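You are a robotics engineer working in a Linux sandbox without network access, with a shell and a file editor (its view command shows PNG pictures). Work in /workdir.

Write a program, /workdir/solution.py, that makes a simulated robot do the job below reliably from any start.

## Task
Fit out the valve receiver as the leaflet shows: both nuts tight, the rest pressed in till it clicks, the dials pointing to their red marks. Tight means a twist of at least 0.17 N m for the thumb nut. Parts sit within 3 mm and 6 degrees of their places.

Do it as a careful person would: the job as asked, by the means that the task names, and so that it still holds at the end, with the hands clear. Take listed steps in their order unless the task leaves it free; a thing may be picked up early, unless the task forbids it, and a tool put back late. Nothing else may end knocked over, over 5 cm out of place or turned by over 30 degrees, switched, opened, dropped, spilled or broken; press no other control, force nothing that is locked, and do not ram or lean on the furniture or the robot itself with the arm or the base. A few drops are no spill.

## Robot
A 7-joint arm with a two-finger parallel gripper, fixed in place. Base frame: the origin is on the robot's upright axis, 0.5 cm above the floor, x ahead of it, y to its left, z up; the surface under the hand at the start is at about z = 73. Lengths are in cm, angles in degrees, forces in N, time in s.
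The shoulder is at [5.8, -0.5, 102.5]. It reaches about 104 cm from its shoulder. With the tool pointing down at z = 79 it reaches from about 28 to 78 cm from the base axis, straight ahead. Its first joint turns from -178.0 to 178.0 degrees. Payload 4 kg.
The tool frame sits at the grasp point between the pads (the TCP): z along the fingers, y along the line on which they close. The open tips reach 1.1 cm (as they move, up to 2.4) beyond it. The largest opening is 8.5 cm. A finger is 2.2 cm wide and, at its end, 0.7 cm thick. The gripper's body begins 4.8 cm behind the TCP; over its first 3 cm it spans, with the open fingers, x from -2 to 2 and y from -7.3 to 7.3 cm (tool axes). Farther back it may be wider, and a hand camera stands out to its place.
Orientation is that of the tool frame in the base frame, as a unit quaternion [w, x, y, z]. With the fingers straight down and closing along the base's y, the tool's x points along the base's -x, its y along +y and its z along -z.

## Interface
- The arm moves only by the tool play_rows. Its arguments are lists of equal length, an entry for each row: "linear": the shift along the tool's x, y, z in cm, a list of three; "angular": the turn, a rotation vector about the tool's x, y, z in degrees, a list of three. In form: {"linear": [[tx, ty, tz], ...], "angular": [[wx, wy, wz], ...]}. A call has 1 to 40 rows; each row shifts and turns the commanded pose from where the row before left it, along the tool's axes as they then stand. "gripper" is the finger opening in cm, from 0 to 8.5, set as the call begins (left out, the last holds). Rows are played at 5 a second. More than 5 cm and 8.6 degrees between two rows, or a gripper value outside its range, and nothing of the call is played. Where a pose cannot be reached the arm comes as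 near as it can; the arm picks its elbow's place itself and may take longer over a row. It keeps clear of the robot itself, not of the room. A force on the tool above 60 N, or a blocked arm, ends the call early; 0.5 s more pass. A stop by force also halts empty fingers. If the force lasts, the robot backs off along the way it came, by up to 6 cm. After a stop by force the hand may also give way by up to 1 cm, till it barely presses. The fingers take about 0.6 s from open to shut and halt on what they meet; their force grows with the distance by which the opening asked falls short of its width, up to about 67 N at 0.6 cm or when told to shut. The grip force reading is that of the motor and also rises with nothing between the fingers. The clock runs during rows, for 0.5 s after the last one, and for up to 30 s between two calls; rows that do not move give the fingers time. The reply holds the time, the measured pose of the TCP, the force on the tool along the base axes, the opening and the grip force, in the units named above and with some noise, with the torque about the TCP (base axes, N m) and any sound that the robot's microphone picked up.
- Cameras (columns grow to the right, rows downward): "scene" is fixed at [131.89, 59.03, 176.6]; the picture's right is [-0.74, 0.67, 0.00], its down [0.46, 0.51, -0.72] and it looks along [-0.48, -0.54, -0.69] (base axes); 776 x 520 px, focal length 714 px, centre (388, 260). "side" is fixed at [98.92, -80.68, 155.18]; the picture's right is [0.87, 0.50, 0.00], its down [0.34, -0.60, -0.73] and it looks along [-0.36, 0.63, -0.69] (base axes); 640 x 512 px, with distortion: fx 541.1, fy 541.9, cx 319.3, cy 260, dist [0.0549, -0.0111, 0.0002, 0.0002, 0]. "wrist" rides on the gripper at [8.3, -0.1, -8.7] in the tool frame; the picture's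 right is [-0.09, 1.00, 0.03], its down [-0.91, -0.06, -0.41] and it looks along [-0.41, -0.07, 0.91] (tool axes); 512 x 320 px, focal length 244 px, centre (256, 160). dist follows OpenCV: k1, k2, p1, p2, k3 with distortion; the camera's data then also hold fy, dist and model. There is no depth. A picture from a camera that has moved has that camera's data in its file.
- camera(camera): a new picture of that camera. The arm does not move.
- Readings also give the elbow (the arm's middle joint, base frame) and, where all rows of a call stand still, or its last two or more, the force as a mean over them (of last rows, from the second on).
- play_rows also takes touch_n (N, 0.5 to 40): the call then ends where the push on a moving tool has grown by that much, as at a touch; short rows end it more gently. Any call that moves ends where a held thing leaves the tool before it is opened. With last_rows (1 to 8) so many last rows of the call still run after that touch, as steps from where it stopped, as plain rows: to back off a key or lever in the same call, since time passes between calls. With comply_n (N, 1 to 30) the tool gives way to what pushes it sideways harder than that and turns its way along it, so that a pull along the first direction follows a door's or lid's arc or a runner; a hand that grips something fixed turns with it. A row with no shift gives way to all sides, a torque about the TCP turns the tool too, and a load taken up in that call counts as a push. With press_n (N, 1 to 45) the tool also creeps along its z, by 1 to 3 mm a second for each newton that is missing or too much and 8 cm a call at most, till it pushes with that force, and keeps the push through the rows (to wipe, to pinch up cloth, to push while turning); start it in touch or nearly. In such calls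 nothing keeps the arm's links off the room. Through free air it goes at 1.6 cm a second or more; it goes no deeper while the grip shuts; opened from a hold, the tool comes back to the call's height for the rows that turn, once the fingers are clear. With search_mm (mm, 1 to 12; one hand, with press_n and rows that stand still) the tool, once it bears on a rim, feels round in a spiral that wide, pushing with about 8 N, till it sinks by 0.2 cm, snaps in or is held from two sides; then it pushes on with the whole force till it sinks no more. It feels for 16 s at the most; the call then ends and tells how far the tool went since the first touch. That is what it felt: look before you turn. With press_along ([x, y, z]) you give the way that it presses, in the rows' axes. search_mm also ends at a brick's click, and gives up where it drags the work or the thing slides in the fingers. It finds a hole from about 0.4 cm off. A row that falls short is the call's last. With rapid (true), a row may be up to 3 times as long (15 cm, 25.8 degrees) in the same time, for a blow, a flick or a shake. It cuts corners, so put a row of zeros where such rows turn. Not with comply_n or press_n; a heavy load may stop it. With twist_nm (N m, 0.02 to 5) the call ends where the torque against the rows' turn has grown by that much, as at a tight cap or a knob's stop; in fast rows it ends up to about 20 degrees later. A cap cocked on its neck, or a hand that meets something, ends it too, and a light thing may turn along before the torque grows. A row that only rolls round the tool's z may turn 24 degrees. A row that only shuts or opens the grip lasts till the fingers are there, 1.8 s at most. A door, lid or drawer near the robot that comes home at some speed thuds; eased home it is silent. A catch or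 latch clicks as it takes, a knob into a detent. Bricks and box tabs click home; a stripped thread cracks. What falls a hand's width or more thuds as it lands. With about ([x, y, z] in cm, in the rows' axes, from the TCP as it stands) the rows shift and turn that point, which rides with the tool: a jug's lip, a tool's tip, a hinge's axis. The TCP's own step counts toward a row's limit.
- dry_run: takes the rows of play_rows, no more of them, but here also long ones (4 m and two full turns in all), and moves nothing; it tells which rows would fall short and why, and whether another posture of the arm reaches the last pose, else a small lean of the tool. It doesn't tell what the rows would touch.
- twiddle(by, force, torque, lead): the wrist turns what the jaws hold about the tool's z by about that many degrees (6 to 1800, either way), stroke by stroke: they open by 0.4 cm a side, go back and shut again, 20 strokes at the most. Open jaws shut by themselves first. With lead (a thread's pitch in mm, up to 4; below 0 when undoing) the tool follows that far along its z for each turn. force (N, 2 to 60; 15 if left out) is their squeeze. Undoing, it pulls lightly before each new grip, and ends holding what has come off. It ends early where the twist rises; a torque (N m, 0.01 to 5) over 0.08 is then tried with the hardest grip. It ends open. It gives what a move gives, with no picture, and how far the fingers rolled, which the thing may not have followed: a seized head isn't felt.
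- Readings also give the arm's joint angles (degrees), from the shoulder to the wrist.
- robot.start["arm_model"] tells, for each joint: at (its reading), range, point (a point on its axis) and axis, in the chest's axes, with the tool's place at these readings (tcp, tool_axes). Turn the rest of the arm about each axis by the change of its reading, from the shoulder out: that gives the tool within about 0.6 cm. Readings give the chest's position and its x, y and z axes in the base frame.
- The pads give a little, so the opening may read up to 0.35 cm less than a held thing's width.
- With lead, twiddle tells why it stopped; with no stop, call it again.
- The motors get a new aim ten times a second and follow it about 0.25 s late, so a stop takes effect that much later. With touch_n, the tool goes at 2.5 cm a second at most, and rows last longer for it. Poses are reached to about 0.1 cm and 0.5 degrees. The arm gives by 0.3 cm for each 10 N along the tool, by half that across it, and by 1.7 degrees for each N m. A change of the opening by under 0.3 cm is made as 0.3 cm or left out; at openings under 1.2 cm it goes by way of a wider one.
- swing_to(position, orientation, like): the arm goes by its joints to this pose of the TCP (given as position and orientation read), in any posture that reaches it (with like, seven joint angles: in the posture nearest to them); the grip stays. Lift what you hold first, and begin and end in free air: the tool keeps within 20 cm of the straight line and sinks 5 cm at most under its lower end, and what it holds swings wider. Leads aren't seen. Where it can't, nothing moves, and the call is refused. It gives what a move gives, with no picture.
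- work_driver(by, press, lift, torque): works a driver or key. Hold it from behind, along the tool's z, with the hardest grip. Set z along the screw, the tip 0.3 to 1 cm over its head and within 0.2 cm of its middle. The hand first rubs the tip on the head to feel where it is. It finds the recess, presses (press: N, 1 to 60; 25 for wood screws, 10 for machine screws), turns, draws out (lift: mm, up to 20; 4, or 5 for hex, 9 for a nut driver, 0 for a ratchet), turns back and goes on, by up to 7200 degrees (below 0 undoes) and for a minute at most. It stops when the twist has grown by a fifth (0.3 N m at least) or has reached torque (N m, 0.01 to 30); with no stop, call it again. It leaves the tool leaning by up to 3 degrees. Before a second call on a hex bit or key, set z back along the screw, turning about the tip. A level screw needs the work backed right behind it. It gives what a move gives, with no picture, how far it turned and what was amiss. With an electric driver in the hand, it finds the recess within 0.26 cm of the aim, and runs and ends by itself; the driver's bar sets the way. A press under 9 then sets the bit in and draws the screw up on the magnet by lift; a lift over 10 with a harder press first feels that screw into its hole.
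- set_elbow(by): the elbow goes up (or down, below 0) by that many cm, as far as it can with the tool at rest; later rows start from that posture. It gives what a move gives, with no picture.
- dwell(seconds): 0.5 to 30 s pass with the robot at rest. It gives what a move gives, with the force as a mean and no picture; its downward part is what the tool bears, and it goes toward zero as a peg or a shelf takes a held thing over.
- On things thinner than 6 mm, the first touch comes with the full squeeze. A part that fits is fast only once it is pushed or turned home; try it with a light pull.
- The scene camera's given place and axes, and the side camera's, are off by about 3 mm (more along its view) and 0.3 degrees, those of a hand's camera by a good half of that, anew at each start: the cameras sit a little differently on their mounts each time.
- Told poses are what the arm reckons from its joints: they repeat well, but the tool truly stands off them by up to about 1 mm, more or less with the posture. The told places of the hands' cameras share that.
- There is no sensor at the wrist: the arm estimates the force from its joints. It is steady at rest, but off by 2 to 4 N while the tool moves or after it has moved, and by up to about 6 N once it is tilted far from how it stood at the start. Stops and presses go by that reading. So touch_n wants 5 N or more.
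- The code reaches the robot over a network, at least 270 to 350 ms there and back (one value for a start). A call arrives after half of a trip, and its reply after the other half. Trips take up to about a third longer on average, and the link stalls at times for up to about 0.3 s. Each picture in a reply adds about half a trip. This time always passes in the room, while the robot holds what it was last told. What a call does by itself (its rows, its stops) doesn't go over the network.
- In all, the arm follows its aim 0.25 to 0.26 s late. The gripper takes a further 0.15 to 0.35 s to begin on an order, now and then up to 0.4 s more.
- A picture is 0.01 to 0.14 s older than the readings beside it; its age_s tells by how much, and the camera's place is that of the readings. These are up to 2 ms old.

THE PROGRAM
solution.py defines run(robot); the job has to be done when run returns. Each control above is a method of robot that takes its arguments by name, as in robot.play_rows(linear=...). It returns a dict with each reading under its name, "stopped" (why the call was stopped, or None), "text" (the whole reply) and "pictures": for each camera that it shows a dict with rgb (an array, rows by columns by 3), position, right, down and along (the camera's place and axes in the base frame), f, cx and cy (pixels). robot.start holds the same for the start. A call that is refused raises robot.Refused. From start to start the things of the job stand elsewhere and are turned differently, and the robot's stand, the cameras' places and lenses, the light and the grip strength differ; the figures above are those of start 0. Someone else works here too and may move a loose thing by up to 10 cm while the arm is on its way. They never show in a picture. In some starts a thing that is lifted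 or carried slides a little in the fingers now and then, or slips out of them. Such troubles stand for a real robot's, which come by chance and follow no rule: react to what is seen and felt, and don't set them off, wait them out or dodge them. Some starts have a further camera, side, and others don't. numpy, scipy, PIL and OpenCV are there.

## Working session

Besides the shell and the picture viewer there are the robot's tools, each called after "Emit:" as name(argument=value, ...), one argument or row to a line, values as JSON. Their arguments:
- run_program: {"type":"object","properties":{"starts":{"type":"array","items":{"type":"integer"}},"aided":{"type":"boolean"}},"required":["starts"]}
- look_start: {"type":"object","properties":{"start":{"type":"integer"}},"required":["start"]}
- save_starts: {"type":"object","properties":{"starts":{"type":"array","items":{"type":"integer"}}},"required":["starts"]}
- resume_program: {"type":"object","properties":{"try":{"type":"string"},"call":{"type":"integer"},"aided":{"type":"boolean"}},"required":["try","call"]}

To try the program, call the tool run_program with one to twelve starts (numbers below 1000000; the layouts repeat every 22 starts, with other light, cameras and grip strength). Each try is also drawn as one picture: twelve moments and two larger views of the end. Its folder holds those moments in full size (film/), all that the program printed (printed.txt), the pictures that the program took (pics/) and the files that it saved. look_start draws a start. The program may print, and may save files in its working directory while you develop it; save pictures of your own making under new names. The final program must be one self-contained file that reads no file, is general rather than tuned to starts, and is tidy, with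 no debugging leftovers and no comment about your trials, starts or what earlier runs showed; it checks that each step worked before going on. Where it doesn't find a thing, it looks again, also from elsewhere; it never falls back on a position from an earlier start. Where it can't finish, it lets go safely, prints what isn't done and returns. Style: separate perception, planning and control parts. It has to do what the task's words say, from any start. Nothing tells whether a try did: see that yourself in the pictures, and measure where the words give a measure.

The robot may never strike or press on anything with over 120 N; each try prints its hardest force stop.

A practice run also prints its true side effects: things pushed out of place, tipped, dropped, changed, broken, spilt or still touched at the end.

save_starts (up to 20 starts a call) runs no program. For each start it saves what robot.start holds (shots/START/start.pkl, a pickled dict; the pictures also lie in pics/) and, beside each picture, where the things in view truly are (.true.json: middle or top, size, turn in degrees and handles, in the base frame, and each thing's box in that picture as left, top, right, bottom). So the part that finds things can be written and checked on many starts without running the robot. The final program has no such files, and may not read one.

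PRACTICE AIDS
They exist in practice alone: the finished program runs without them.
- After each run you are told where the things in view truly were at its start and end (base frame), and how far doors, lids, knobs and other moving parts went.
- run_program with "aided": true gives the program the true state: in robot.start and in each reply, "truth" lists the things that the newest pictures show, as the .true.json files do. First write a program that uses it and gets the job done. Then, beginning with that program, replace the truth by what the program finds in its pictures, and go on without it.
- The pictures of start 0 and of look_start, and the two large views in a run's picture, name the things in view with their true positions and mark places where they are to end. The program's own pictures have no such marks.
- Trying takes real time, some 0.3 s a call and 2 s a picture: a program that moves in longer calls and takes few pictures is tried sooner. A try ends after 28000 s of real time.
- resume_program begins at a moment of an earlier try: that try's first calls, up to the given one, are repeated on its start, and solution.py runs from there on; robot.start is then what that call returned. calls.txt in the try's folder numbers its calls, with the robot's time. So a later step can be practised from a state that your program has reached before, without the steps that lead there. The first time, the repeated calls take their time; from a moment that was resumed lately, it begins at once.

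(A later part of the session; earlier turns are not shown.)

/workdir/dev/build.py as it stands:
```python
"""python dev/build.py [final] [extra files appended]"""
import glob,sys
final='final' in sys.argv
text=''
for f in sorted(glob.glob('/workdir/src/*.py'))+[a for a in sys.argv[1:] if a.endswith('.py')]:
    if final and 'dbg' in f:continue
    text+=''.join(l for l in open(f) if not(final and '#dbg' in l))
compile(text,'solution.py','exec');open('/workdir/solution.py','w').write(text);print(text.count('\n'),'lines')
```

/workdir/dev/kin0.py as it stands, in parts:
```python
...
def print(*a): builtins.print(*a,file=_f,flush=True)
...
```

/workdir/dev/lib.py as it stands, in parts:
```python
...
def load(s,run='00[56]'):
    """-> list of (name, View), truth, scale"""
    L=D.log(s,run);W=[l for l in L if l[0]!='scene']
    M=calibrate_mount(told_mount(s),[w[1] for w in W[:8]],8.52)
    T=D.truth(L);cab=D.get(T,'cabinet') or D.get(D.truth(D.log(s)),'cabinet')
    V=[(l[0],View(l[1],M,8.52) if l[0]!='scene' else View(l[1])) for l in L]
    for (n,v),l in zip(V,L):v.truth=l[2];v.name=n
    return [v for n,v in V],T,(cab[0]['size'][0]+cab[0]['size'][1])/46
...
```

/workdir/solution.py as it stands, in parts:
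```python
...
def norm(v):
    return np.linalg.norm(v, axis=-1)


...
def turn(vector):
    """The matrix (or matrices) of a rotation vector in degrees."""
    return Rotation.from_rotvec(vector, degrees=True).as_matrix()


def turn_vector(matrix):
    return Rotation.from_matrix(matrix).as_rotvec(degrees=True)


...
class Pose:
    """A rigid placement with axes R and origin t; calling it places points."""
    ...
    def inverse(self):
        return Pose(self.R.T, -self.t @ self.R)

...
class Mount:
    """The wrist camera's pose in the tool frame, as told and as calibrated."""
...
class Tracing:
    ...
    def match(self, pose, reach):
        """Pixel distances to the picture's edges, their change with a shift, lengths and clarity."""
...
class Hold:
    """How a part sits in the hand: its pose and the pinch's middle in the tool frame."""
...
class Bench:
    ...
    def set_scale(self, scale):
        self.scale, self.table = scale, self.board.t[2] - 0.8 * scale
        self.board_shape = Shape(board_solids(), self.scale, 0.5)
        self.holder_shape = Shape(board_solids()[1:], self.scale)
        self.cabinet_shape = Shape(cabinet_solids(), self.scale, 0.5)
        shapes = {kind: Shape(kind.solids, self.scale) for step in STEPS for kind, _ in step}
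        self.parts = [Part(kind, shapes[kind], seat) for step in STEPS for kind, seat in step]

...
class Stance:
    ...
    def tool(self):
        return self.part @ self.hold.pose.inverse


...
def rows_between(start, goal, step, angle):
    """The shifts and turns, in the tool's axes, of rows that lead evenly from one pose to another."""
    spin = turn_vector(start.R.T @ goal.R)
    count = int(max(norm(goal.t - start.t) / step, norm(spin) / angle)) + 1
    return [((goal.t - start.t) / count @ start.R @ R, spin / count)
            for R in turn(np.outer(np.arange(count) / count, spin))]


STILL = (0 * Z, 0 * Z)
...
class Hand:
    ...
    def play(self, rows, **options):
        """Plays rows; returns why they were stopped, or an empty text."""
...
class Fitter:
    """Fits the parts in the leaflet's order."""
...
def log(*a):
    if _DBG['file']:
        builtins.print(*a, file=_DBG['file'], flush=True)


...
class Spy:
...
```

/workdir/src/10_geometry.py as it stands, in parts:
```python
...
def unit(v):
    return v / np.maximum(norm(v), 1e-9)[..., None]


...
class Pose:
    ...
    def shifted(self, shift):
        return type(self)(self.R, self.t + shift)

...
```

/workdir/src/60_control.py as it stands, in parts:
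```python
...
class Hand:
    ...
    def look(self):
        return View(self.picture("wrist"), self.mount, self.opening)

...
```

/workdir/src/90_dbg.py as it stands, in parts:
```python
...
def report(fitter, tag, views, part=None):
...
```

```bash
cd /workdir && cat src/55_transfers.py
```

```text
# ======================================================================================
# Planning: how to hold a part so that it can be both taken and put in its place
# ======================================================================================

# By how much the fingers may open beyond a part's width, with the room wanted round them and the cost.
CLEARANCES = [(0.45, 0.0, 1.5), (0.9, 0.15, 0.5), (1.8, 0.35, 0.0)]
# How far the finger tips reach past the middle of a pinch, and how far to its side the pads stand.
PAD_PLACES = np.array([(1.3, 0), (0.9, 0), *product((0.6, 0.35, 0.1), (0, -0.4, 0.4, -0.75, 0.75)), (-0.15, 0)])
RELAY_COST = 1.0
HOVER = 3.0


def fits_in_hand(points, shifts, width):
    """For each shift of some points in the tool frame, whether they can come in from ahead without meeting the hand."""
    low, high = hand_blocks(width).swapaxes(0, 1)
    sideways = np.abs(points[:, 1:2])
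    point, block = np.nonzero((sideways > low[:, 1] + 0.1) & (sideways < high[:, 1] + 0.5) & (points[:, 2:] < high[:, 2] + 0.5))
    x, _, z = np.moveaxis(points[point] + shifts[:, None], -1, 0)
    return ~((x > low[block, 0]) & (x < high[block, 0]) & (z < high[block, 2])).any(1)


class Grips:
    """Ways to hold a part: tool poses in its frame, and the pinches' middles in the tool frame."""

    def __init__(self, tools, contacts, widths, waisted, costs, period):
        self.tools, self.contacts, self.widths, self.costs = tools, contacts, widths, costs
        self.waisted = waisted    # whether the part is wider elsewhere than between the pads
        self.twins = [Pose(turn(Z * angle)) for angle in range(0, 360, period or 15)]

    @classmethod
    def along(cls, part, lines, down, leans, period):
        """Grips that close along lines (pinch, axis, cost), with the tool leaning about each."""
        columns, skin = [], part.shape.skin(0.4)[0]
        depths, sides = PAD_PLACES.T
        for pinch, axis, cost in lines:
            point = pinch.point * part.shape.scale
            offsets = part.shape.cloud - point
            along = offsets @ axis
            near = along[dot(offsets, offsets) - along ** 2 < 1.1]
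            width, middle = round(np.ptp(near) + 0.05, 1), (near.min() + near.max()) / 2
            if width > 8.0:
                continue
            wider = offsets[np.abs(along - middle) > width / 2 + 0.04][::3]
            contacts = np.c_[sides, 0 * sides, tip_reach(width) - depths]
            costs = cost + 0.7 * (1.3 - depths) ** 2 + 0.5 * np.abs(sides)
            for ahead in turn(np.outer(leans, axis)) @ unit(down - axis * (axis @ down)):
                R = np.c_[np.cross(axis, ahead), axis, ahead]
                x, _, z = (wider @ R).T[..., None]
                good = ~((np.abs(x + sides) < 1.1) & (z < depths) & (z > depths - 3.75)).any(0)
                good &= bool(pinch.axes) | (depths + 0.55 * abs(ahead[2]) > 0.3)
                good[good] = fits_in_hand((skin - point - axis * middle) @ R, contacts[good], width)
                columns.append([np.asarray(column)[good] for column in (
                    [R] * len(good), point + axis * middle - contacts @ R.T, contacts, [width] * len(good),
                    [len(wider) > 0] * len(good), costs)])
        R, t, *others = map(np.concatenate, zip(*columns))
        return cls(Poses(R, t), *others, period)

    @classmethod
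    def firm(cls, part, roll, camera):
        """The grips in which a part stays as it is. Those in which it hides its foot from the camera cost more."""
        fan = [level(roll + angle) for angle in range(0, part.kind.period or 15, 15)]
        lines = [(pinch, axis, pinch.cost)
                 for pinch in part.kind.pinches if np.isfinite(pinch.cost) for axis in pinch.axes or fan]
        leans = [0] + [side * a for a in (12, 24, 35, 45, 55, 65, 78, 90, 105, 120, 140, 180) for side in (1, -1)]
        grips = cls.along(part, lines, -Z, leans, part.kind.period)
        eyes = grips.tools(camera[None])[:, 0]
        if part.kind in VALVES:
            grips.costs += 0.6 * np.clip((55 - angle_between(eyes, Z)) / 20, 0, 1)
        if part.kind is HORN:
            grips.costs += 1.5 * part.shape.hides(np.tile(-1.2 * X, (len(eyes), 1)), eyes) * (eyes[:, 2] > 4)
        return grips

    @classmethod
    def makeshift(cls, part):
        """Grips from any side, for getting a part out of an awkward place; it may turn in them."""
        lines = []
        for pinch, angle, tilt in product(part.kind.pinches, range(0, 360, 15), (0, -14, 14, -28, 28)):
            axis = unit(level(angle) + Z * np.tan(np.radians(tilt))) @ part.pose.R
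            skew = np.arccos(min(np.abs(np.array(pinch.axes) @ axis).max() if pinch.axes else norm(axis[:2]), 1))
            if skew < 0.3 or part.kind is not HORN:
                lines.append((pinch, axis, 1 + 1.5 * skew + min(pinch.cost, 1.5)))
        return cls.along(part, lines, -part.pose.R[2], (0, -14, 14, -28, 28, -45, 45, -60, 60), 360)

    @classmethod
    def atop(cls, part):
        """The ways of setting the tips of the shut fingers on a part's top."""
        spins, leans = np.array(list(product(range(0, 360, 15), range(-48, 49, 12)))).T
        R, nothing = turn(np.outer(spins, Z)) @ turn(np.outer(180 + leans, Y)), np.zeros(len(leans))
        contacts = np.outer(-np.sign(leans), X) + Z * tip_reach(0)
        return cls(Poses(R, Z * part.shape.bounds[1] - dot(R, contacts[:, None])), contacts, nothing, nothing > 0, nothing, 360)

    @classmethod
    def present(cls, part, hold):
        """The one grip in which a part is being held."""
        return cls(Poses.of([hold.pose.inverse]), hold.contact[None], np.array([round(hold.width, 1)]),
                   np.ptp(hold.pose(part.shape.vertices), axis=0)[1:2] > hold.width + 0.4, np.zeros(1), part.kind.period)


def backed(tool, distance):
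    return tool.shifted(-distance * tool.axis)


def way_out(tool):
    """The way up that slides the pads along themselves."""
    return unit(Z - tool.R[:, 1] * tool.R[2, 1])


def roll_of(part, hold):
    """The heading, in a part's own frame, of the line across it that is to be level while it lies."""
    if hold:
        return heading(hold.pose.R[1])
    return heading(np.cross(part.pose.R[2], Z)) if abs(part.pose.axis[2]) < 0.9 else 0


@dataclass
class Stance:
    """Where the hand takes or leaves a part, and how far it may open there."""
    cost: float
    part: Pose = None
    hold: Hold = None
    wrist_way: int = 0
    opening: float = 0.0
    back: float = 0.0     # how far the hand has to draw back along its fingers before it can rise
    direct: bool = True

    def __bool__(self):
        return bool(np.isfinite(self.cost))

    @property
    def tool(self):
        return self.part @ self.hold.pose.inverse


class Site:
    """A place of a part, and what each of the wanted grips costs there."""

    def __init__(self, room, part, pose, grips, lean_cost, wanted=True):
        self.room, self.pose, self.grips = room, pose, grips
        self.tools = Poses.of([pose @ twin @ grips.tools for twin in grips.twins])
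        self.widths = np.tile(grips.widths, len(grips.twins))
        self.around = room.close_up(pose(part.shape.middle))
        self.itself = Relief(lambda grid: 0 * grid[..., 2], pose(part.shape.cloud), pose(part.shape.middle), 9, 0.1)
        leans, tilts = angle_between(self.tools.axis, -Z), self.tools.R[:, 2, 1]
        possible = np.resize(wanted, len(leans)) & (leans < 92) & (np.abs(tilts) < 0.6)
        self.all_costs = np.where(possible, lean_cost * (leans / 45) ** 2 + 6 * tilts ** 2, np.inf)
        for tool in part.tried:
            self.all_costs += 2 * np.exp(-3 * ((self.tools.R - tool.R) ** 2).sum((1, 2)) - norm(self.tools.t - tool.t) / 2)
        self.ways, (self.openings, self.backs) = np.zeros(len(leans), int), np.zeros((2, len(leans)))
        for more_costs in (self.posture_costs, self.pad_costs, self.body_costs, self.approach_costs):
            chosen = np.flatnonzero(np.isfinite(self.all_costs))
            for width in set(self.widths[chosen]):
                group = chosen[self.widths[chosen] == width]
                for batch in np.array_split(group, len(group) // 500 + 1):
                    self.all_costs[batch] += more_costs(batch, width)
        self.costs = self.all_costs.reshape(len(grips.twins), -1).min(0)

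    def posture_costs(self, batch, _):
        low, high = (self.room.arm.postures(self.tools[batch].shifted(Z * height)) for height in (0, HOVER))
        costs = np.where(np.abs(high - low).max(-1) < 40, np.maximum(strain(low), strain(high)), np.inf)
        self.ways[batch] = costs.argmin(0)
        return np.where(self.room.arm_gaps(low[0]) > 0.5, costs.min(0), np.inf)

    def pad_costs(self, batch, width):
        tools, costs = self.tools[batch], np.full(len(batch), np.inf)
        gaps = self.around.gaps(tools(hand_points(width)[0]), 0.0)
        fitting = np.flatnonzero(gaps > 0.08)
        for extra, margin, cost in CLEARANCES:
            opening = min(round(width + extra, 2), 8.5)
            fitting = fitting[self.around.gaps(tools[fitting](hand_points(opening)[0]), margin) > 0.08]
            costs[fitting], self.openings[batch[fitting]] = cost, opening
        return costs + 2 * np.maximum(0.3 - gaps, 0)

    def body_costs(self, batch, width):
        points = self.tools[batch](hand_points(min(round(width + 0.9, 1), 8.5))[1])
        cramped = self.room.relief.gaps(points, 1.0) < 0.7
        self.openings[batch[cramped]] = np.minimum(self.openings[batch[cramped]], width + 0.9)
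        return np.where(self.room.relief.gaps(points, 0.4) > 0.2, 0.8 * cramped, np.inf)

    def approach_costs(self, batch, width):
        """Where the part overhangs the hand, that has to come in along its fingers."""
        costs, (pads, body) = np.full(len(batch), np.inf), hand_points(min(round(width + 0.9, 1), 8.5))
        for back in (0, 1.5, 3, 5):
            left = np.flatnonzero(np.isinf(costs))
            tools, waisted = backed(self.tools[batch[left]], back), self.grips.waisted[batch[left] % len(self.grips.costs)]
            clear = (self.itself.gaps(tools(body), 0.1) > 0.2) & ~(waisted & (self.itself.gaps(tools(pads), 0.2) < 0))
            if back:
                clear &= (self.around.gaps(tools(pads), 0.0) > 0.08) & (self.room.relief.gaps(tools(body), 0.4) > 0.2)
                self.openings[batch[left]] = np.minimum(self.openings[batch[left]], width + 0.9)
            costs[left[clear]], self.backs[batch[left]] = 0.5 * np.sqrt(back), back
        return costs

    def stance(self, index, cost):
        grips = self.grips
        twin, grip = divmod(index, len(grips.costs))
        hold = Hold(grips.tools[grip].inverse, grips.contacts[grip], grips.widths[grip], grips.costs[grip])
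        return Stance(cost, self.pose @ grips.twins[twin], hold, self.ways[index], self.openings[index], self.backs[index])

    def best(self, other_costs=0.0):
        """The stance for the grip that costs least, together with what it costs elsewhere."""
        costs = self.grips.costs + self.costs + other_costs
        grip = costs.argmin()
        return self.stance(self.all_costs[grip::len(costs)].argmin() * len(costs) + grip, costs[grip])


class Planner:
    """Plans the way of one part to its seat: straight there, or by a place where it is laid down and taken anew."""

    def __init__(self, arm, camera, bench, part, hold=None):
        self.bench, self.part, self.seat = bench, part, bench.seat(part)
        self.room = Room(arm, bench, part)
        self.hold, self.roll = hold, roll_of(part, hold)
        self.firm = Grips.firm(part, self.roll, camera)
        self.lying = turn(part.kind.rests[0]) @ turn(Z * -self.roll * part.kind.is_round)
        self.lean_cost = 4 if part.kind is NUT else 1
        self.goal = self.site(self.seat, self.firm, self.lean_cost)

    def site(self, pose, grips, lean_cost=0.5, wanted=True):
        return Site(self.room, self.part, pose, grips, lean_cost, wanted)

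    def free_spots(self, count):
        """Level places in easy reach with much room round them; for a part that can roll, on the board if possible."""
        bench, shoulder = self.bench, self.room.arm.shoulder
        grid = bench.board(level_grid((0, -6, 0), (42, 18), 1.0)).reshape(-1, 3)
        grid[:, 2] = bench.ground(grid)
        size = self.part.shape.radius + 1
        rings = grid[:, None] + circle(size, 12)
        even = (np.ptp(bench.ground(rings), axis=1) < 0.1) & bench.on_table(grid[:, None] + circle(size + 6, 12)).all(1)
        scores = sum(self.room.relief.gaps(grid[:, None], size + margin) > -height
                     for margin, height in ((0, 0.1), (1.5, 0.1), (3, 1), (5, 2), (8, 4), (12, 8)))
        scores = np.where(even & (self.room.relief.gaps(grid[:, None], size - 0.5) > -0.1), scores, -np.inf)
        scores += 3 * self.part.kind.is_round * (grid[:, 2] > bench.table) - np.abs(norm((grid - shoulder)[:, :2]) - 52) / 5
        return strongest([find for find in zip(scores, grid) if np.isfinite(find[0])], 8, count)

    def rated(self, poses, extra=0.0):
        """Poses, each with the cost of getting the part from there to its seat."""
        wanted = self.firm.costs + self.goal.costs < self.goal.best().cost + 6
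        costs = [self.site(pose, self.firm, wanted=wanted).best(self.goal.costs).cost + extra for pose in poses]
        return sorted(zip(costs, poses), key=first)

    @cached_property
    def relays(self):
        """Rated poses in which the part may be laid down on its way."""
        return self.rated(self.laid_out(np.eye(3) if self.part.kind in (TRANSFORMER, NUT, DIAL) else self.lying))

    @cached_property
    def holders(self):
        """Rated poses in those of the board's holders in which there is room for the part."""
        body = self.part.shape.cloud[self.part.shape.cloud[:, 2] > 0.3]
        return self.rated([pose for pose in self.bench.holders(self.part.kind)
                           if self.room.close_up(pose.t).gaps(pose(body), 0.1) > -0.35], 1.5)

    def detours(self):
        """Worse poses to leave the part in: tipped, so that it drops into a relay's pose, or halfway turned over."""
        tips = turn([0 * Z] + [level(side) * tip for tip in (25, 45) for side in range(0, 360, 45)])
        detours = [(cost + 6 * (1 - R[2, 2]), self.grounded(R @ pose.R, pose(self.part.shape.middle)).shifted(Z * 0.7))
                   for cost, pose in self.relays[:8] for R in tips]
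        return detours + [(8, pose.shifted(Z * 0.3)) for pose in self.laid_out(self.lying) if self.part.pose.axis[2] < -0.8]

    def grounded(self, R, spot):
        """The pose with these axes in which the part touches the ground at a spot."""
        pose = Pose(R, spot) @ Pose(t=-self.part.shape.middle)
        return pose.shifted(Z * (self.bench.ground(spot) - pose(self.part.shape.vertices)[:, 2].min()))

    def laid_out(self, rest):
        """Poses at free places in which the part is turned as in this rest, with any heading."""
        return [self.grounded(R @ rest, spot) for spot in self.free_spots(4) for R in turn(np.outer(range(0, 360, 30), Z))]

    def by_relay(self, relays, grips, costs_so_far, to_beat):
        """The best site for laying the part down and the cost of going on from there, if it beats a cost."""
        best = None
        for onward, pose in sorted(relays, key=first):
            if onward + (grips.costs + costs_so_far).min() / 2 + 0.3 >= to_beat:
                break
            site = self.site(pose, grips, wanted=np.isfinite(costs_so_far))
            cost = onward + site.best(costs_so_far).cost / 2
            if cost < to_beat:
                best, to_beat = site, cost
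        return best, to_beat

    def taking(self, aside=False):
        """The stance for taking the part, to its seat or only aside."""
        def better(source, relays):
            relay, cost = self.by_relay(relays, source.grips, source.costs, best.cost - RELAY_COST)
            log('   relay %.1f' % cost, relay and relay.pose.t, relay and relay.pose.R[2], source is firm)  #dbg
            return replace(source.best(relay.costs), cost=cost + RELAY_COST, direct=False) if relay else best

        firm = self.site(self.part.pose, self.firm)
        best = Stance(np.inf) if aside else firm.best(self.goal.costs)
        if best.cost > 4:
            best = better(firm, self.relays + self.holders)
        if best.cost < 5.5:
            return best
        makeshift = self.site(self.part.pose, Grips.makeshift(self.part))
        best = better(makeshift, self.relays)
        if not best and (anyhow := firm.best() or makeshift.best()):
            detours = self.detours()
            best = better(firm, detours) or better(makeshift, detours) or replace(anyhow, direct=False)
        return best

    def seating(self, taken):
        """The stance for putting the part into its seat as it is held, unless it had better be taken anew."""
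        def best(hold):
            return self.site(self.seat, Grips.present(self.part, hold), self.lean_cost).best(self.hold.cost)

        stance, change = best(self.hold), self.hold.pose @ taken.hold.pose.inverse
        if not taken.direct:
            return stance if stance.cost < 4 else Stance(np.inf)
        as_planned = norm(change(self.hold.contact) - self.hold.contact) < 0.4 and norm(turn_vector(change.R)) < 6
        return best(taken.hold) if as_planned and not stance else stance

    def laying_down(self, anyhow):
        """The stance for laying the held part down: well for taking it again, or just as it hangs."""
        def best(relays, drops, holders=()):
            for drop in drops:
                raised = [*holders, *((cost, pose.shifted(Z * drop)) for cost, pose in relays)]
                if site := self.by_relay(raised, Grips.present(self.part, self.hold), np.zeros(1), np.inf)[0]:
                    return site.best()
            return Stance(np.inf)

        if anyhow:
            return best([(0, pose) for pose in self.laid_out(self.part.pose.R)], (0, 0.3, 0.8, 2))
        return best(self.relays, (0, 0.3), self.holders if np.isfinite(self.hold.cost) else ()) or best(self.detours(), (0, 0.3))

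    def raking(self):
        """How the shut fingers can push the part to a better place: their pose, the wrist way and the shift; or None."""
        part, options = self.part, []
        body = part.pose(part.shape.skin(0.3)[0])
        scene = Relief(self.room.ground, np.vstack([self.room.points, part.pose(part.shape.cloud)]), part.middle, 16, 0.1)
        for way, length in product(map(level, range(0, 360, 20)), (1.5, 3, 6, 9)):
            end, path = part.middle + way * length, body + way * np.arange(0.5, length + 0.1, 0.5)[:, None, None]
            if self.room.close_up(part.middle).gaps(path, 0.0).min() > -0.4 and self.bench.on_table(end + way * 6):
                ease = min(self.site(part.pose.shifted(way * length), self.firm).best().cost, 8)
                options.append((ease + max(norm((end - self.room.arm.shoulder)[:2]) - 65, 0) / 2 - length / 10, way * length))
        return next(filter(None, (self.push(body, scene, shift) for _, shift in sorted(options, key=first))), None)

    def push(self, body, scene, shift):
        """The pose and wrist way from which the shut fingers can give the part a shift, and their own shift; or None."""
        room, middle, way, (pads, rest) = self.room, self.part.middle, unit(shift), hand_points(0)
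        R = np.array([turn(level(side) * lean) @ turn(Z * roll) @ turn(Y * 180) for lean in (0, 20, 35, 50, 62, 72)
                      for side in range(0, 360 if lean else 1, 20) for roll in range(0, 360, 30)])
        tips, height = Poses(R, np.zeros((len(R), 3)))(pads), np.ptp(body[:, 2])
        low = tips[..., 2] - tips[..., 2].min(1, keepdims=True) < height
        noses = (tips * low[..., None]).sum(1) / low.sum(1, keepdims=True)
        behind = np.where(low, (tips - noses[:, None]) @ way, 0).max(1) + ((middle - body) @ way).max() + 0.5
        places = middle - noses - np.outer(behind, way)
        places[:, 2] = body[:, 2].min() - tips[..., 2].min(1)
        lifts = np.maximum(0.25 - scene.gaps(tips + places[:, None], 0.1), 0.25)
        start, halfway, end = (Poses(R, places + np.outer(lifts, Z) + (shift + way / 2) * share) for share in (0, 0.5, 1))
        before, after = room.arm.postures(start), room.arm.postures(end)
        clear = (lifts < 0.6 * height) & (room.arm_gaps(before[0]) > 0.5) & (np.abs(after - before).max(-1) < 60)
        for tools in (start, halfway, end):
            clear &= (room.close_up(middle).gaps(tools(pads), 0.0) > 0.1) & (room.relief.gaps(tools(rest), 0.4) > 0.3)
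        costs = np.where(clear, np.maximum(strain(before), strain(after)) + 2 * lifts + R[:, 2, 2], np.inf)
        wrist_way, index = np.unravel_index(costs.argmin(), costs.shape)
        return (start[index], wrist_way, shift + way / 2) if np.isfinite(costs.min()) else None

    def pushing(self):
        """The stance for pressing on the part in its seat with shut fingers."""
        return replace(self.site(self.seat, Grips.atop(self.part), 2).best(), opening=0)

    def stroke(self):
        """The stance at which the longest easy stroke for turning a seated nut begins, and its angle."""
        site, twins = self.goal, len(self.firm.twins)
        costs = site.all_costs.reshape(twins, -1)
        joints = self.room.arm.postures(site.tools)[site.ways, np.arange(len(site.ways))].reshape(twins, -1, 7)
        smooth = np.abs(joints - np.roll(joints, 1, 0)).max(-1) < 35
        best, worst = (np.inf, 0, 0), costs
        for steps in range(1, 12):
            worst = np.where(np.roll(smooth, steps - 1, 0), np.maximum(worst, np.roll(costs, steps, 0)), np.inf)
            total = worst / 3 + self.firm.costs + 5 * np.abs(self.firm.contacts[:, 0]) + 14 / steps
            best = min(best, (total.min(), total.argmin(), steps))
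        cost, index, steps = best
        return site.stance(index, cost), 15 * steps
```

```bash
cd /workdir && sed -n 1,32p src/50_space.py; grep -n "def refit_hold" -B32 -A48 src/40_perception.py; grep -n "def pin_marks" -A48 src/30_vision.py
```

```text
# ======================================================================================
# Planning: the arm's postures and the room that it has
# ======================================================================================

UPPER_ARM, FOREARM, HAND_LENGTH, FULL_STRETCH = 42.07, 31.44, 30.95, 72.8
JOINT_AXES = np.array([Z, Y, -Z, Y, -Z, Y, -Z])
EASY_JOINTS = np.array([[-150, -60, -150, 26, -145, -100, -145], [150, 100, 150, 130, 145, 100, 145]])
UTMOST_JOINTS = np.array([[-170, -90, -170, 12, -171, -114, -171], [170, 120, 170, 141, 171, 114, 171]])


class Arm:
    """The arm's kinematics, with the elbow kept up."""

    def __init__(self, start):
        self.shoulder = np.array(start["chest position"]) + 6 * X

    def postures(self, tools):
        """The joint angles for each tool pose, for both ways of turning the wrist."""
        wrist = (tools.t - tools.axis * HAND_LENGTH - self.shoulder).reshape(-1, 3)
        bend = np.arccos(np.clip((dot(wrist, wrist) - UPPER_ARM ** 2 - FOREARM ** 2) / (2 * UPPER_ARM * FOREARM), -1, 1))
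        pan = np.arctan2(wrist[:, 1], wrist[:, 0])
        stoop = np.arctan2(norm(wrist[:, :2]), wrist[:, 2]) - np.arctan2(np.sin(bend), UPPER_ARM / FOREARM + np.cos(bend))
        M = Rotation.from_euler("ZY", np.c_[pan, stoop + bend]).as_matrix().swapaxes(1, 2) @ (tools.R * [-1, -1, 1])
        joints = np.degrees(np.c_[pan, stoop, 0 * pan, bend, np.arctan2(-M[:, 1, 2], M[:, 0, 2]),
                                  np.arccos(np.clip(M[:, 2, 2], -1, 1)), np.arctan2(-M[:, 2, 1], -M[:, 2, 0])])
        return np.array([joints, wrap(joints * [1, 1, 1, 1, 1, -1, 1] + [0, 0, 0, 0, 180, 0, 180])])

    def chain(self, joints):
        """The elbows, wrists and tool poses for rows of joint angles."""
        turns = [turn(np.outer(angles, axis)) for angles, axis in zip(joints.T, JOINT_AXES)]
96-    for view in views:
97-        tracing = Tracing(shape, pose, view, screens)
98-        if len(tracing.points) > 5:
99-            colours = rough_scores(shape, pose.R[None], pose(shape.middle)[None], [view])[0, 0]
100-            total += tracing.share * (1.2 * tracing.evidence(pose) + 0.3 * colours + 0.4 * tracing.contrast(pose))
101-            weight += tracing.share
102-    return total / max(weight + 0.1, 1.0)
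103-
104-
105-@dataclass
106-class Hold:
107-    """How a part sits in the hand: its pose and the pinch's middle in the tool frame."""
108-    pose: Pose
109-    contact: np.ndarray
110-    width: float
111-    cost: float
112-    expected: Pose = None
113-
114-
115-def squeezed(part, hold):
116-    """The pose in the hand into which the closing pads bring a part; None if they get no firm hold of it."""
117-    closing, scale = hold.pose.R[1], part.shape.scale
118-    gaps = [norm(hold.pose(pinch.point * scale) - hold.contact) for pinch in part.kind.pinches]
119-    lines = [(pinch, side * axis) for pinch, gap in zip(part.kind.pinches, gaps) if gap == min(gaps)
120-             for axis in pinch.axes or [unit(closing * [1, 1, 0])] for side in (1, -1)]
121-    pinch, axis = max(lines, key=lambda line: line[1] @ closing)
122-    if angle_between(axis, closing) > 25 or np.isinf(pinch.cost):
123-        return None
124-    pose = hold.pose.turned(turn_onto(hold.pose.R @ axis, Y), hold.contact)
125-    return pose.shifted(-Y * pose(pinch.point * scale)[1])
126-
127-
128:def refit_hold(part, hold, view):
129-    """Measures how a part sits in the hand; returns the quality of the fit and whether the part has slid."""
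130-    def fitted(start, slide, tip):
131-        along = unit(start.axis * [1, 0, 1] + Z * 1e-6)
132-        frame = Pose(np.c_[np.cross(Y, along), Y, along], hold.contact)
133-        doubt = [slide, 0.05, slide, 1.5, tip, 0.01 if part.kind.is_round else 1.5, 0.015]
134-        fit = fit_edges(part.shape, start, views, doubt, frame=frame)
135-        eye = views[0].camera.t
136-        as_seen = Pose(fit.pose.R, eye + (fit.pose.t - eye) / fit.growth)
137-        return quality(part.shape, as_seen, views) - 0.002 * angle_between(fit.pose.axis, hold.expected.axis), fit.pose
138-
139-    views = [view.from_tool()]
140-    mark, hold.pose = fitted(hold.expected, 0.06, 3)
141-    across_sight = unit(np.cross(Y, hold.contact - views[0].camera.t))
142-    others = [fitted(hold.expected.shifted(across_sight * slide), 0.08, 3) for slide in (-0.7, -0.35, 0.35, 0.7)]
143-    if mark < CLEAR:
144-        others += [fitted(hold.expected.turned(turn(Y * tip), hold.contact), 0.08, 5) for tip in (-36, -24, -12, 12, 24, 36)]
145-    if max(mark, *(other_mark for other_mark, _ in others)) < FOUND:
146-        others += [fitted(fit_roughly(part.shape, [hold.pose], views, [0.5, 0.05, 0.5], [spread, 25, spread])[1], 0.3, 8)
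147-                   for spread in (2, 15)]
148-    other_mark, other = max(others, key=first)
149-    slid = other_mark > max(mark + 0.2, FOUND)
150-    change = hold.pose @ hold.expected.inverse; far = other @ hold.expected.inverse  #dbg
151-    log('hold q %.2f' % mark, change(hold.contact) - hold.contact, turn_vector(change.R), 'other %.2f' % other_mark, far(hold.contact) - hold.contact, turn_vector(far.R), 'SLID' * bool(slid))  #dbg
152-    if slid:
153-        mark, hold.pose, hold.expected = other_mark, other, other
154-    part.pose = view.tool @ hold.pose
155-    return mark, slid
156-
157-
158-def follow(shape, pose, views, near, tilt, screens):
159-    """Fits a large thing that may have been pushed a little, with the most care near a point."""
160-    def fitted(start, reaches):
161-        return fit_edges(shape, start, views, [0.2, 0.2, 0.1, tilt, tilt, 0.5], reaches, screens, Pose(t=near))
162-
163-    fit = fitted(pose, (6, 5, 4, 3, 2, 1.5))
164-    if fit.support < 0.36:
165-        starts = [pose.shifted(level(angle) * 0.6) for angle in range(0, 360, 60)]
166-        starts += [pose.turned(turn(Z * angle), near) for angle in (-12, -8, -4, 4, 8, 12)]
167-        other = max((fitted(start, (12, 9, 6, 4, 3, 2, 1.5)) for start in starts), key=lambda fit: fit.support)
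168-        if other.support > fit.support + 0.03:
169-            return other
170-    return fit
171-
172-
173-class Bench:
174-    """Where everything on the table is."""
175-
176-    def __init__(self):
276:def pin_marks(shape, pose, view):
277-    """For each of the ROLLS about its axis, by how much a valve's pins cover pixels unlike those round them."""
278-    def covered(clouds):
279-        mask = np.zeros((96, 96), np.uint8)
280-        for cloud in clouds:
281-            cv2.fillConvexPoly(mask, cv2.convexHull(np.int32(16 * (zoom * view.project(cloud) + offset))), 1, shift=4)
282-        return mask
283-
284-    body, *prongs = (solid.rings.reshape(-1, 3) for solid in shape.solids)
285-    middle = pose(-0.4 * Z)
286-    zoom = 24 * view.camera.inverse(middle)[2] / view.focal
287-    offset = 48 - zoom * view.project(middle)
288-    tones, shown = (cv2.warpAffine(image, np.c_[zoom * np.eye(2), offset], (96, 96))
289-                    for image in (view.tones, np.float32(~view.finger_mask)))
290-    masks = np.array([covered(pose(prong @ R.T) for prong in prongs) for R in turn(np.outer(ROLLS, Z))])
291-    swept = masks.max(0) * (shown > 0.9)
292-    if pose.inverse(view.camera.t)[2] > 0:
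293-        swept *= 1 - covered([pose(body)])
294-    border = cv2.dilate(swept, np.ones((9, 9))) > cv2.dilate(swept, np.ones((5, 5)))
295-    if swept.sum() < 100:
296-        return np.zeros(len(ROLLS))
297-    features = np.dstack([tones, *np.mgrid[:96, :96] * 0.0006])
298-    distances = cKDTree(features[border]).query(features[swept > 0], [8])[0][:, 0]
299-    strange = distances / (distances + 0.06)
300-    votes = np.zeros((96, 96), np.float32)
301-    votes[swept > 0] = (strange - np.percentile(strange, [15, 85]).mean()) / 100
302-    return np.max([np.tensordot(masks, np.roll(votes, shift, (0, 1))) - 0.004 * dot(shift, shift)
303-                   for shift in product(range(-3, 4), repeat=2)], 0)
304-
305-
306-def fit_roll(shape, pose, views):
307-    """A valve's pose, turned about its axis to where the views show its pins."""
308-    marks = -0.001 * np.abs(np.sign(ROLLS))
309-    for view in views:
310-        if angle_between(view.camera.t - pose.t, pose.axis) > 48:
311-            marks += pin_marks(shape, fit_edges(shape, pose, [view], [0.1, 0.1, 0.1, 1, 1, 0.001], (2, 1.5, 1.2)).pose, view)
312-    return pose @ Pose(turn(Z * ROLLS[marks.argmax()]))
313-
314-
315-def calibrate_mount(told, pictures, opening):
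316-    """The wrist camera's true pose in the tool frame, from where its pictures show the pads."""
317-    view = View(pictures[0])
318-    view.camera = told
319-    view.rgb = np.sqrt(255 * np.mean([picture["rgb"] for picture in pictures], 0))
320-    pads = Shape(pad_solids(opening))
321-    fits = [fit_edges(pads, Pose(t=shift), [view], [0.3] * 3 + [0.17] * 3, (6, 5, 4, 3, 2, 1.5, 1),
322-                      frame=Pose(t=told.t)) for shift in product((-0.2, 0.2), repeat=3)]
323-    return Mount(told, max(fits, key=lambda fit: fit.support).pose.inverse @ told)
```

```bash
cd /workdir && cat > dev/resume.py <<'E'
"""python dev/resume.py RUN_S:n exp.py -> solution.py that restores the state of record n and calls experiment(fitter, part)"""
import sys,re,pickle,base64,subprocess
r,n=sys.argv[1].split(':');run,s=map(int,r.split('_'));D=f'/workdir/runs/{run:03d}_start{s}/'
f=open(D+'views.pkl','rb')
while True:
    rec=pickle.load(f)
    if rec['name'].startswith(f'd{int(n):03d}'):break
for l in open(D+'log.txt'):
    if l.startswith(rec['name']):break
    m=re.match(r'   \. \d+ ([\d.]+) ',l)
    if m:t=m.group(1)
call=[l for l in open(D+'calls.txt') if l.split()[1]==t and 'camera' not in l][0]
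data=base64.b64encode(pickle.dumps(dict(state=rec['state'],part=rec['part'],tool=rec['views'][-1]['tool'],held=any(k in rec['name'] for k in ('seat','lifted','stuck','noclick'))))).decode()
open('/workdir/tmp/resume_x.py','w').write(f'''
import base64
_REC = pickle.loads(base64.b64decode("{data}"))
def run(robot):
    d=_REC['state'];fitter=Fitter(Spy(robot));B=fitter.bench;hand=fitter.hand
    P=[p and Pose(*p) for p in d['poses']]
    B.board,B.cabinet,B.leaflet=P[:3];B.set_scale(d['scale']);B.cloth=d['cloth'];B.table_outline=d['table_outline'];B.headroom=0
    for p,q,s in zip(B.parts,P[3:],d['seats']):
        p.pose=q;p.seated=bool(s);p.done=p.home=p.seated
        if q:p.last_seen=p.middle
    hand.mount=Mount(*[Pose(*m) for m in d['mount']])
    part=B.parts[_REC['part']] if _REC['part'] is not None else None
    if part:part.done=part.home=False
    if _REC['held']:
        pose=Pose(*_REC['tool']).inverse@part.pose
        contact=min((pose(p.point*B.scale) for p in part.kind.pinches),key=lambda c:norm(c-Z))
        hand.part,hand.hold=part,Hold(pose,contact,hand.opening+0.1,0,pose)
    try:experiment(fitter,part)
    except Capped:print('CAPPED')
'''+open(sys.argv[2]).read())
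subprocess.run(['python','/workdir/dev/build.py','/workdir/tmp/resume_x.py']);print(rec['name'],'try',f'{run:03d}_start{s}','call',call)
E
cat > tmp/e1.py <<'E'
def experiment(fitter, part):
    hand, bench = fitter.hand, fitter.bench
    seat = bench.seat(part); seat = min((seat @ Pose(turn(Z*a)) for a in range(0,360,90)), key=lambda s: norm(turn_vector(s.R.T@part.pose.R)))
    np.set_printoptions(precision=3)
    cmd=[hand.tool]; base=hand.tool
    def go(dx,dy,dz,roll=0,step=0.12,still=0,**k):
        goal = seat @ Pose(turn(Z*roll),(dx,dy,dz)) @ seat.inverse @ base
        st=hand.play(rows_between(cmd[0],goal,step,1)+[STILL]*still,**k); cmd[0]=goal
        e=seat.inverse@hand.tool@hand.hold.pose; w=seat.inverse@goal@hand.hold.pose
        log('X',(dx,dy,dz,roll),'err',e.t-w.t,turn_vector(e.R@w.R.T),'F',hand.force@seat.R,st[:20])
    go(0,0,0,still=3)
    for z in (0.5,0,0.5,0,0.5): go(0,0,z)
    go(0,0,0.5,still=10)
    for x in (.03,.06,.09,.12,.15,.2,.15,.12,.09,.06,0,-.1,-.2,0): go(x,0,0.5)
    for x in (.03,.06,.09,.12,.15,.2,.15,.12,.09,.06,0,-.1,-.2,0): go(0,x,0.5)
    for r in (1,2,3,0,-3,0): go(0,0,0.5,r)
    for z in (0,0.5,0): go(0,0,z)
    for x in (.1,-.1):
        go(0,0,0.5);go(x,0,0.5);go(x,0,0)
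    for x in (.1,-.1):
        go(0,0,0.5);go(0,x,0.5);go(0,x,0)
    for x in (3,-3):
        go(0,0,0.5);go(0,0,0.5,x);go(0,0,0,x)
E
python dev/resume.py 11_6:25 tmp/e1.py
```

```text
2757 lines
d025_seat_goldvalve try 011_start6 call 203 471.9 s play_rows
```

Emit:
resume_program(
  try="011_start6",
  call=205,
  aided=true,
)

```text
start 6: the program ran to its end; ended at 559 s after 63 calls; force stops 0; side effects: wireless gold valve is still touched; picture: runs/012_start6/film.png
truly, at the start (base frame, cm): receiver cabinet middle [45.2, 47.0, 78.2], turned 136.0 degrees; iron transformer middle [20.8, 61.7, 76.8], turned 150.0 degrees; red valve middle [58.1, 31.4, 78.9], turned 36.0 degrees; gold valve middle [60.2, 10.3, 75.6], turned -139.0 degrees; silver valve middle [52.4, 27.0, 78.9], turned -129.0 degrees; green tuning coil middle [65.1, 24.2, 78.4], turned 138.0 degrees; orange tuning coil middle [69.9, 18.9, 74.8], turned -132.0 degrees; plug-in condenser middle [52.9, 22.2, 75.5], turned -10.0 degrees; plug-in condenser middle [73.9, 32.2, 75.3], turned 116.0 degrees; tuning dial middle [34.8, 61.6, 75.8], turned 150.0 degrees; tuning dial middle [16.0, 76.9, 75.1], turned -150.0 degrees; pilot light middle [62.2, 35.4, 76.6], turned 130.0 degrees; thumb nut middle [29.8, 44.6, 75.6], turned 116.0 degrees; thumb nut middle [27.9, 60.5, 75.6], turned -149.0 degrees; loudspeaker horn middle [23.8, 52.9, 80.1], turned -132.0 degrees
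truly, at the end (base frame, cm): receiver cabinet middle [45.3, 47.0, 78.2], turned 136.0 degrees; iron transformer middle [20.8, 61.7, 76.8], turned 150.0 degrees; red valve middle [58.1, 31.4, 78.9], turned 36.0 degrees; gold valve middle [42.1, 43.6, 85.2], turned -138.0 degrees; silver valve middle [52.4, 27.0, 78.9], turned -129.0 degrees; green tuning coil middle [65.1, 24.2, 78.4], turned 138.0 degrees; orange tuning coil middle [69.9, 18.9, 74.8], turned -132.0 degrees; plug-in condenser middle [43.0, 48.4, 81.9], turned 137.0 degrees; plug-in condenser middle [46.8, 44.8, 81.9], turned 136.0 degrees; tuning dial middle [34.8, 61.6, 75.8], turned 150.0 degrees; tuning dial middle [16.0, 76.9, 75.1], turned -150.0 degrees; pilot light middle [62.2, 35.4, 76.6], turned 130.0 degrees; thumb nut middle [29.9, 44.7, 75.6], turned 116.0 degrees; thumb nut middle [27.9, 60.5, 75.6], turned -149.0 degrees; loudspeaker horn middle [23.9, 52.9, 80.1], turned -132.0 degrees; teal project board middle [43.5, 43.9, 76.4], turned 138.0 degrees
```

```bash
cd /workdir && grep '^X' runs/012_start6/log.txt
```

```text
X (0, 0, 0, 0) err [ 0.008 -0.021  0.03 ] [-0.069 -0.081  0.044] F [-0.967  0.05  -0.881] 
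X (0, 0, 0.5, 0) err [-0.006  0.024  0.05 ] [-0.069 -0.081  0.044] F [ 0.282 -0.158 -2.099] 
X (0, 0, 0, 0) err [-0.021 -0.007  0.02 ] [ 0. -0.  0.] F [-0.87  -1.115 -0.195] 
X (0, 0, 0.5, 0) err [ 0.078 -0.019  0.12 ] [-0.069 -0.081  0.044] F [-1.14  -0.556 -2.398] 
X (0, 0, 0, 0) err [-0.057 -0.013  0.05 ] [ 0. -0.  0.] F [-1.069 -0.479 -0.899] 
X (0, 0, 0.5, 0) err [-0.02  -0.004  0.07 ] [-0.069 -0.081  0.044] F [-0.999 -0.557 -1.998] 
X (0, 0, 0.5, 0) err [-0.027  0.004  0.05 ] [-0.069 -0.081  0.044] F [-0.957 -0.586 -2.018] 
X (0.03, 0, 0.5, 0) err [-0.057  0.004  0.05 ] [-0.069 -0.081  0.044] F [-0.929 -0.629 -1.998] 
X (0.06, 0, 0.5, 0) err [ 0.025 -0.055  0.03 ] [-0.069 -0.081  0.044] F [-0.733 -1.41  -1.793] 
X (0.09, 0, 0.5, 0) err [-0.026 -0.048  0.03 ] [-0.069 -0.081  0.044] F [-0.733 -1.41  -1.793] 
X (0.12, 0, 0.5, 0) err [-0.056 -0.048  0.03 ] [-0.069 -0.081  0.044] F [-0.663 -1.482 -1.793] 
X (0.15, 0, 0.5, 0) err [-0.086 -0.048  0.03 ] [-0.069 -0.081  0.044] F [-0.733 -1.41  -1.793] 
X (0.2, 0, 0.5, 0) err [0.006 0.02  0.04 ] [-0.069 -0.081  0.044] F [-1.017 -1.399 -0.794] 
X (0.15, 0, 0.5, 0) err [0.035 0.013 0.02 ] [-0.069 -0.081  0.044] F [-1.089 -1.468 -0.793] 
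X (0.12, 0, 0.5, 0) err [-0.064 -0.069 -0.009] [-0.069 -0.081  0.044] F [-1.147 -0.829 -0.497] 
X (0.09, 0, 0.5, 0) err [-0.027 -0.062 -0.01 ] [-0.069 -0.081  0.044] F [-1.216 -0.757 -0.597] 
X (0.06, 0, 0.5, 0) err [ 0.003 -0.062 -0.01 ] [-0.069 -0.081  0.044] F [-1.147 -0.829 -0.497] 
X (0, 0, 0.5, 0) err [-0.056 -0.01   0.1  ] [-0.069 -0.081  0.044] F [-0.784 -0.341 -0.499] 
X (-0.1, 0, 0.5, 0) err [-0.048  0.041  0.06 ] [ 0. -0.  0.] F [ 0.608 -1.503 -0.991] 
X (-0.2, 0, 0.5, 0) err [-0.055 -0.048  0.08 ] [-0.069 -0.081  0.044] F [ 0.753 -1.367 -1.492] 
X (0, 0, 0.5, 0) err [0.001 0.017 0.04 ] [-0.069 -0.081  0.044] F [-1.802 -1.735 -0.493] 
X (0, 0.03, 0.5, 0) err [-0.02 -0.02  0.04] [-0.069 -0.081  0.044] F [-1.802 -1.735 -0.493] 
X (0, 0.06, 0.5, 0) err [-0.02 -0.05  0.04] [-0.069 -0.081  0.044] F [-1.804 -1.877 -0.492] 
X (0, 0.09, 0.5, 0) err [ 0.017  0.026 -0.001] [-0.069 -0.081  0.044] F [-1.329 -2.952 -1.486] 
X (0, 0.12, 0.5, 0) err [ 0.017 -0.019  0.01 ] [-0.069 -0.081  0.044] F [-1.329 -2.952 -1.386] 
X (0, 0.15, 0.5, 0) err [ 0.017 -0.049 -0.   ] [-0.069 -0.081  0.044] F [-1.401 -3.021 -1.485] 
X (0, 0.2, 0.5, 0) err [-0.051  0.016  0.029] [-0.069 -0.081  0.044] F [-2.069 -1.031 -2.097] 
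X (0, 0.15, 0.5, 0) err [-0.058  0.073  0.019] [-0.069 -0.081  0.044] F [-1.999 -1.103 -2.096] 
X (0, 0.12, 0.5, 0) err [-0.025  0.011  0.039] [-0.069 -0.081  0.044] F [-1.775 -0.47  -1.9  ] 
X (0, 0.09, 0.5, 0) err [-0.01   0.055  0.029] [-0.069 -0.081  0.044] F [-1.562 -0.404 -1.9  ] 
X (0, 0.06, 0.5, 0) err [-0.069 -0.027  0.04 ] [-0.069 -0.081  0.044] F [-0.333  0.914 -2.305] 
X (0, 0, 0.5, 0) err [-0.055  0.032  0.04 ] [-0.069 -0.081  0.044] F [-0.405  0.845 -2.205] 
X (0, -0.1, 0.5, 0) err [-0.008  0.011 -0.019] [-0.069 -0.081  0.044] F [-1.06  -0.057 -1.301] 
X (0, -0.2, 0.5, 0) err [-0.06  -0.008  0.111] [-0.069 -0.081  0.044] F [-1.337  0.228 -2.003] 
X (0, 0, 0.5, 0) err [-0.015 -0.025  0.03 ] [ 0. -0.  0.] F [-1.646 -1.035 -1.196] 
X (0, 0, 0.5, 1) err [0.041 0.048 0.059] [ 0.004 -0.099  0.032] F [-1.632 -0.327 -1.1  ] 
X (0, 0, 0.5, 2) err [-0.045  0.027  0.107] [ 0.149 -0.095 -0.14 ] F [-0.942 -1.187 -0.695] 
X (0, 0, 0.5, 3) err [-0.023  0.023  0.057] [ 0.006 -0.208 -0.068] F [-1.756  0.676  0.994] 
X (0, 0, 0.5, 0) err [-0.009  0.033  0.075] [ 0.137 -0.232 -0.214] F [-1.016 -1.401 -1.194] 
X (0, 0, 0.5, -3) err [-0.021 -0.01   0.069] [0.193 0.099 0.18 ] F [-1.355 -0.614 -0.698] 
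X (0, 0, 0.5, 0) err [-0.104  0.031  0.052] [-0.016  0.211  0.069] F [-0.372 -1.065 -2.095] 
X (0, 0, 0, 0) err [-0.104 -0.     0.062] [-0.016  0.211  0.069] F [-0.191 -2.545 -0.487] 
X (0, 0, 0.5, 0) err [-0.105  0.002  0.032] [-0.016  0.211  0.069] F [-0.461  1.474 -3.808] 
X (0, 0, 0, 0) err [-0.075  0.07   0.082] [-0.016  0.211  0.069] F [-0.556  0.43  -1.003] 
X (0, 0, 0.5, 0) err [-0.069  0.023  0.002] [-0.016  0.211  0.069] F [ 1.04  -1.237 -2.692] 
X (0.1, 0, 0.5, 0) err [-0.085 -0.021  0.063] [-0.016  0.211  0.069] F [-0.931 -0.774 -2.697] 
X (0.1, 0, 0, 0) err [-0.098  0.033  0.082] [-0.016  0.211  0.069] F [-0.354 -0.069 -1.   ] 
X (0, 0, 0.5, 0) err [-0.12  -0.026  0.033] [-0.016  0.211  0.069] F [ 0.126 -0.858 -1.295] 
X (-0.1, 0, 0.5, 0) err [-0.082  0.025  0.102] [-0.016  0.211  0.069] F [-0.306 -1.276 -1.594] 
X (-0.1, 0, 0, 0) err [-0.117  0.016  0.072] [-0.016  0.211  0.069] F [-0.351  0.073 -0.801] 
X (0, 0, 0.5, 0) err [-0.055  0.023  0.072] [-0.016  0.211  0.069] F [-0.435 -0.712 -2.497] 
X (0, 0.1, 0.5, 0) err [-0.024  0.049  0.002] [-0.016  0.211  0.069] F [-0.254 -2.195 -1.489] 
X (0, 0.1, 0, 0) err [-0.039 -0.01   0.082] [-0.016  0.211  0.069] F [-0.841 -3.315 -1.483] 
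X (0, 0, 0.5, 0) err [-0.084 -0.005  0.023] [-0.016  0.211  0.069] F [-0.351 -0.083 -3.6  ] 
X (0, -0.1, 0.5, 0) err [-0.084  0.109 -0.008] [-0.016  0.211  0.069] F [-0.279 -0.013 -3.5  ] 
X (0, -0.1, 0, 0) err [-0.084  0.035  0.023] [-0.016  0.211  0.069] F [-0.795 -0.909 -0.996] 
X (0, 0, 0.5, 0) err [-0.033  0.057  0.052] [-0.016  0.211  0.069] F [-1.231 -1.616 -2.593] 
X (0, 0, 0.5, 3) err [0.05  0.042 0.03 ] [-0.166 -0.181 -0.27 ] F [-1.135 -0.269 -1.6  ] 
X (0, 0, 0, 3) err [0.013 0.004 0.002] [-0.182 -0.032 -0.319] F [-0.701  0.296 -0.202] 
X (0, 0, 0.5, 0) err [-0.043  0.006  0.01 ] [-0.155 -0.18  -0.273] F [-0.248 -1.911 -1.19 ] 
X (0, 0, 0.5, -3) err [-0.02   0.062 -0.04 ] [-0.046 -0.006 -0.096] F [ 0.36   0.194 -2.101] 
X (0, 0, 0, -3) err [-0.066  0.019 -0.008] [-0.024  0.176 -0.037] F [-0.579 -0.544  1.902] 
```

```bash
cd /workdir
cat > tmp/e2.py <<'E'
def experiment(fitter, part):
    hand, bench = fitter.hand, fitter.bench
    seat = bench.seat(part); seat = min((seat @ Pose(turn(Z*a)) for a in range(0,360,90)), key=lambda s: norm(turn_vector(s.R.T@part.pose.R)))
    at=lambda x,y,h,r: seat@Pose(turn(Z*r),(x,y,part.depth+h))@hand.hold.pose.inverse
    log('X sight', unit((seat.t - hand.tool(hand.mount.true.t)) @ seat.R))
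    def poke(x,y,r):
        h=seat.inverse(part.pose.t)[2]-part.depth
        hand.play(rows_between(hand.tool,hand.tool.shifted(seat.axis*max(0.3-h,0.3)),0.45,1))
        st=hand.play(rows_between(hand.tool,at(x,y,0.2,r),0.3,3)+rows_between(at(x,y,0.2,r),at(x,y,-0.55,r),0.12,1),touch_n=11)
        e=seat.inverse@part.pose
        log('X',(round(x,2),round(y,2),r),'h %.2f'%(e.t[2]-part.depth),e.t[:2]-(x,y),'F',hand.force@seat.R,st[:17])
        return e.t[2]-part.depth<-0.3
    S=np.arange(-3,4)*0.06;good=[]
    for y in sorted(S,key=abs):
        for x in S:
            if poke(x,y,0):good.append((x,y))
    report(fitter,'end',[hand.look()],part)
    if good:
        x,y=np.mean(good,0)
        for r in (0,1,-1,2,-2,3,-3,4,-4,5,-5,0):poke(x,y,r)
    report(fitter,'end',[hand.look()],part)
E
python dev/resume.py 11_6:25 tmp/e2.py
```

```text
2755 lines
d025_seat_goldvalve try 011_start6 call 203 471.9 s play_rows
```

Emit:
resume_program(
  try="011_start6",
  call=205,
  aided=true,
)

```text
start 6: the program ran to its end; ended at 654 s after 101 calls; force stops 0; side effects: wireless gold valve is still touched; picture: runs/013_start6/film.png
truly, at the start (base frame, cm): receiver cabinet middle [45.2, 47.0, 78.2], turned 136.0 degrees; iron transformer middle [20.8, 61.7, 76.8], turned 150.0 degrees; red valve middle [58.1, 31.4, 78.9], turned 36.0 degrees; gold valve middle [60.2, 10.3, 75.6], turned -139.0 degrees; silver valve middle [52.4, 27.0, 78.9], turned -129.0 degrees; green tuning coil middle [65.1, 24.2, 78.4], turned 138.0 degrees; orange tuning coil middle [69.9, 18.9, 74.8], turned -132.0 degrees; plug-in condenser middle [52.9, 22.2, 75.5], turned -10.0 degrees; plug-in condenser middle [73.9, 32.2, 75.3], turned 116.0 degrees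; tuning dial middle [34.8, 61.6, 75.8], turned 150.0 degrees; tuning dial middle [16.0, 76.9, 75.1], turned -150.0 degrees; pilot light middle [62.2, 35.4, 76.6], turned 130.0 degrees; thumb nut middle [29.8, 44.6, 75.6], turned 116.0 degrees; thumb nut middle [27.9, 60.5, 75.6], turned -149.0 degrees; loudspeaker horn middle [23.8, 52.9, 80.1], turned -132.0 degrees
truly, at the end (base frame, cm): receiver cabinet middle [45.3, 47.1, 78.2], turned 136.0 degrees; iron transformer middle [20.8, 61.8, 76.8], turned 150.0 degrees; red valve middle [58.1, 31.4, 78.9], turned 36.0 degrees; gold valve middle [41.9, 43.6, 85.1], turned -135.0 degrees; silver valve middle [52.4, 27.0, 78.9], turned -129.0 degrees; green tuning coil middle [65.1, 24.2, 78.4], turned 138.0 degrees; orange tuning coil middle [69.9, 18.9, 74.8], turned -132.0 degrees; plug-in condenser middle [43.1, 48.5, 81.9], turned 137.0 degrees; plug-in condenser middle [46.8, 44.9, 81.9], turned 136.0 degrees; tuning dial middle [34.9, 61.7, 75.8], turned 150.0 degrees; tuning dial middle [16.0, 76.9, 75.1], turned -150.0 degrees; pilot light middle [62.2, 35.4, 76.6], turned 130.0 degrees; thumb nut middle [29.9, 44.7, 75.6], turned 116.0 degrees; thumb nut middle [27.9, 60.5, 75.6], turned -149.0 degrees; loudspeaker horn middle [23.9, 52.9, 80.1], turned -132.0 degrees; teal project board middle [43.6, 44.0, 76.4], turned 138.0 degrees
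```

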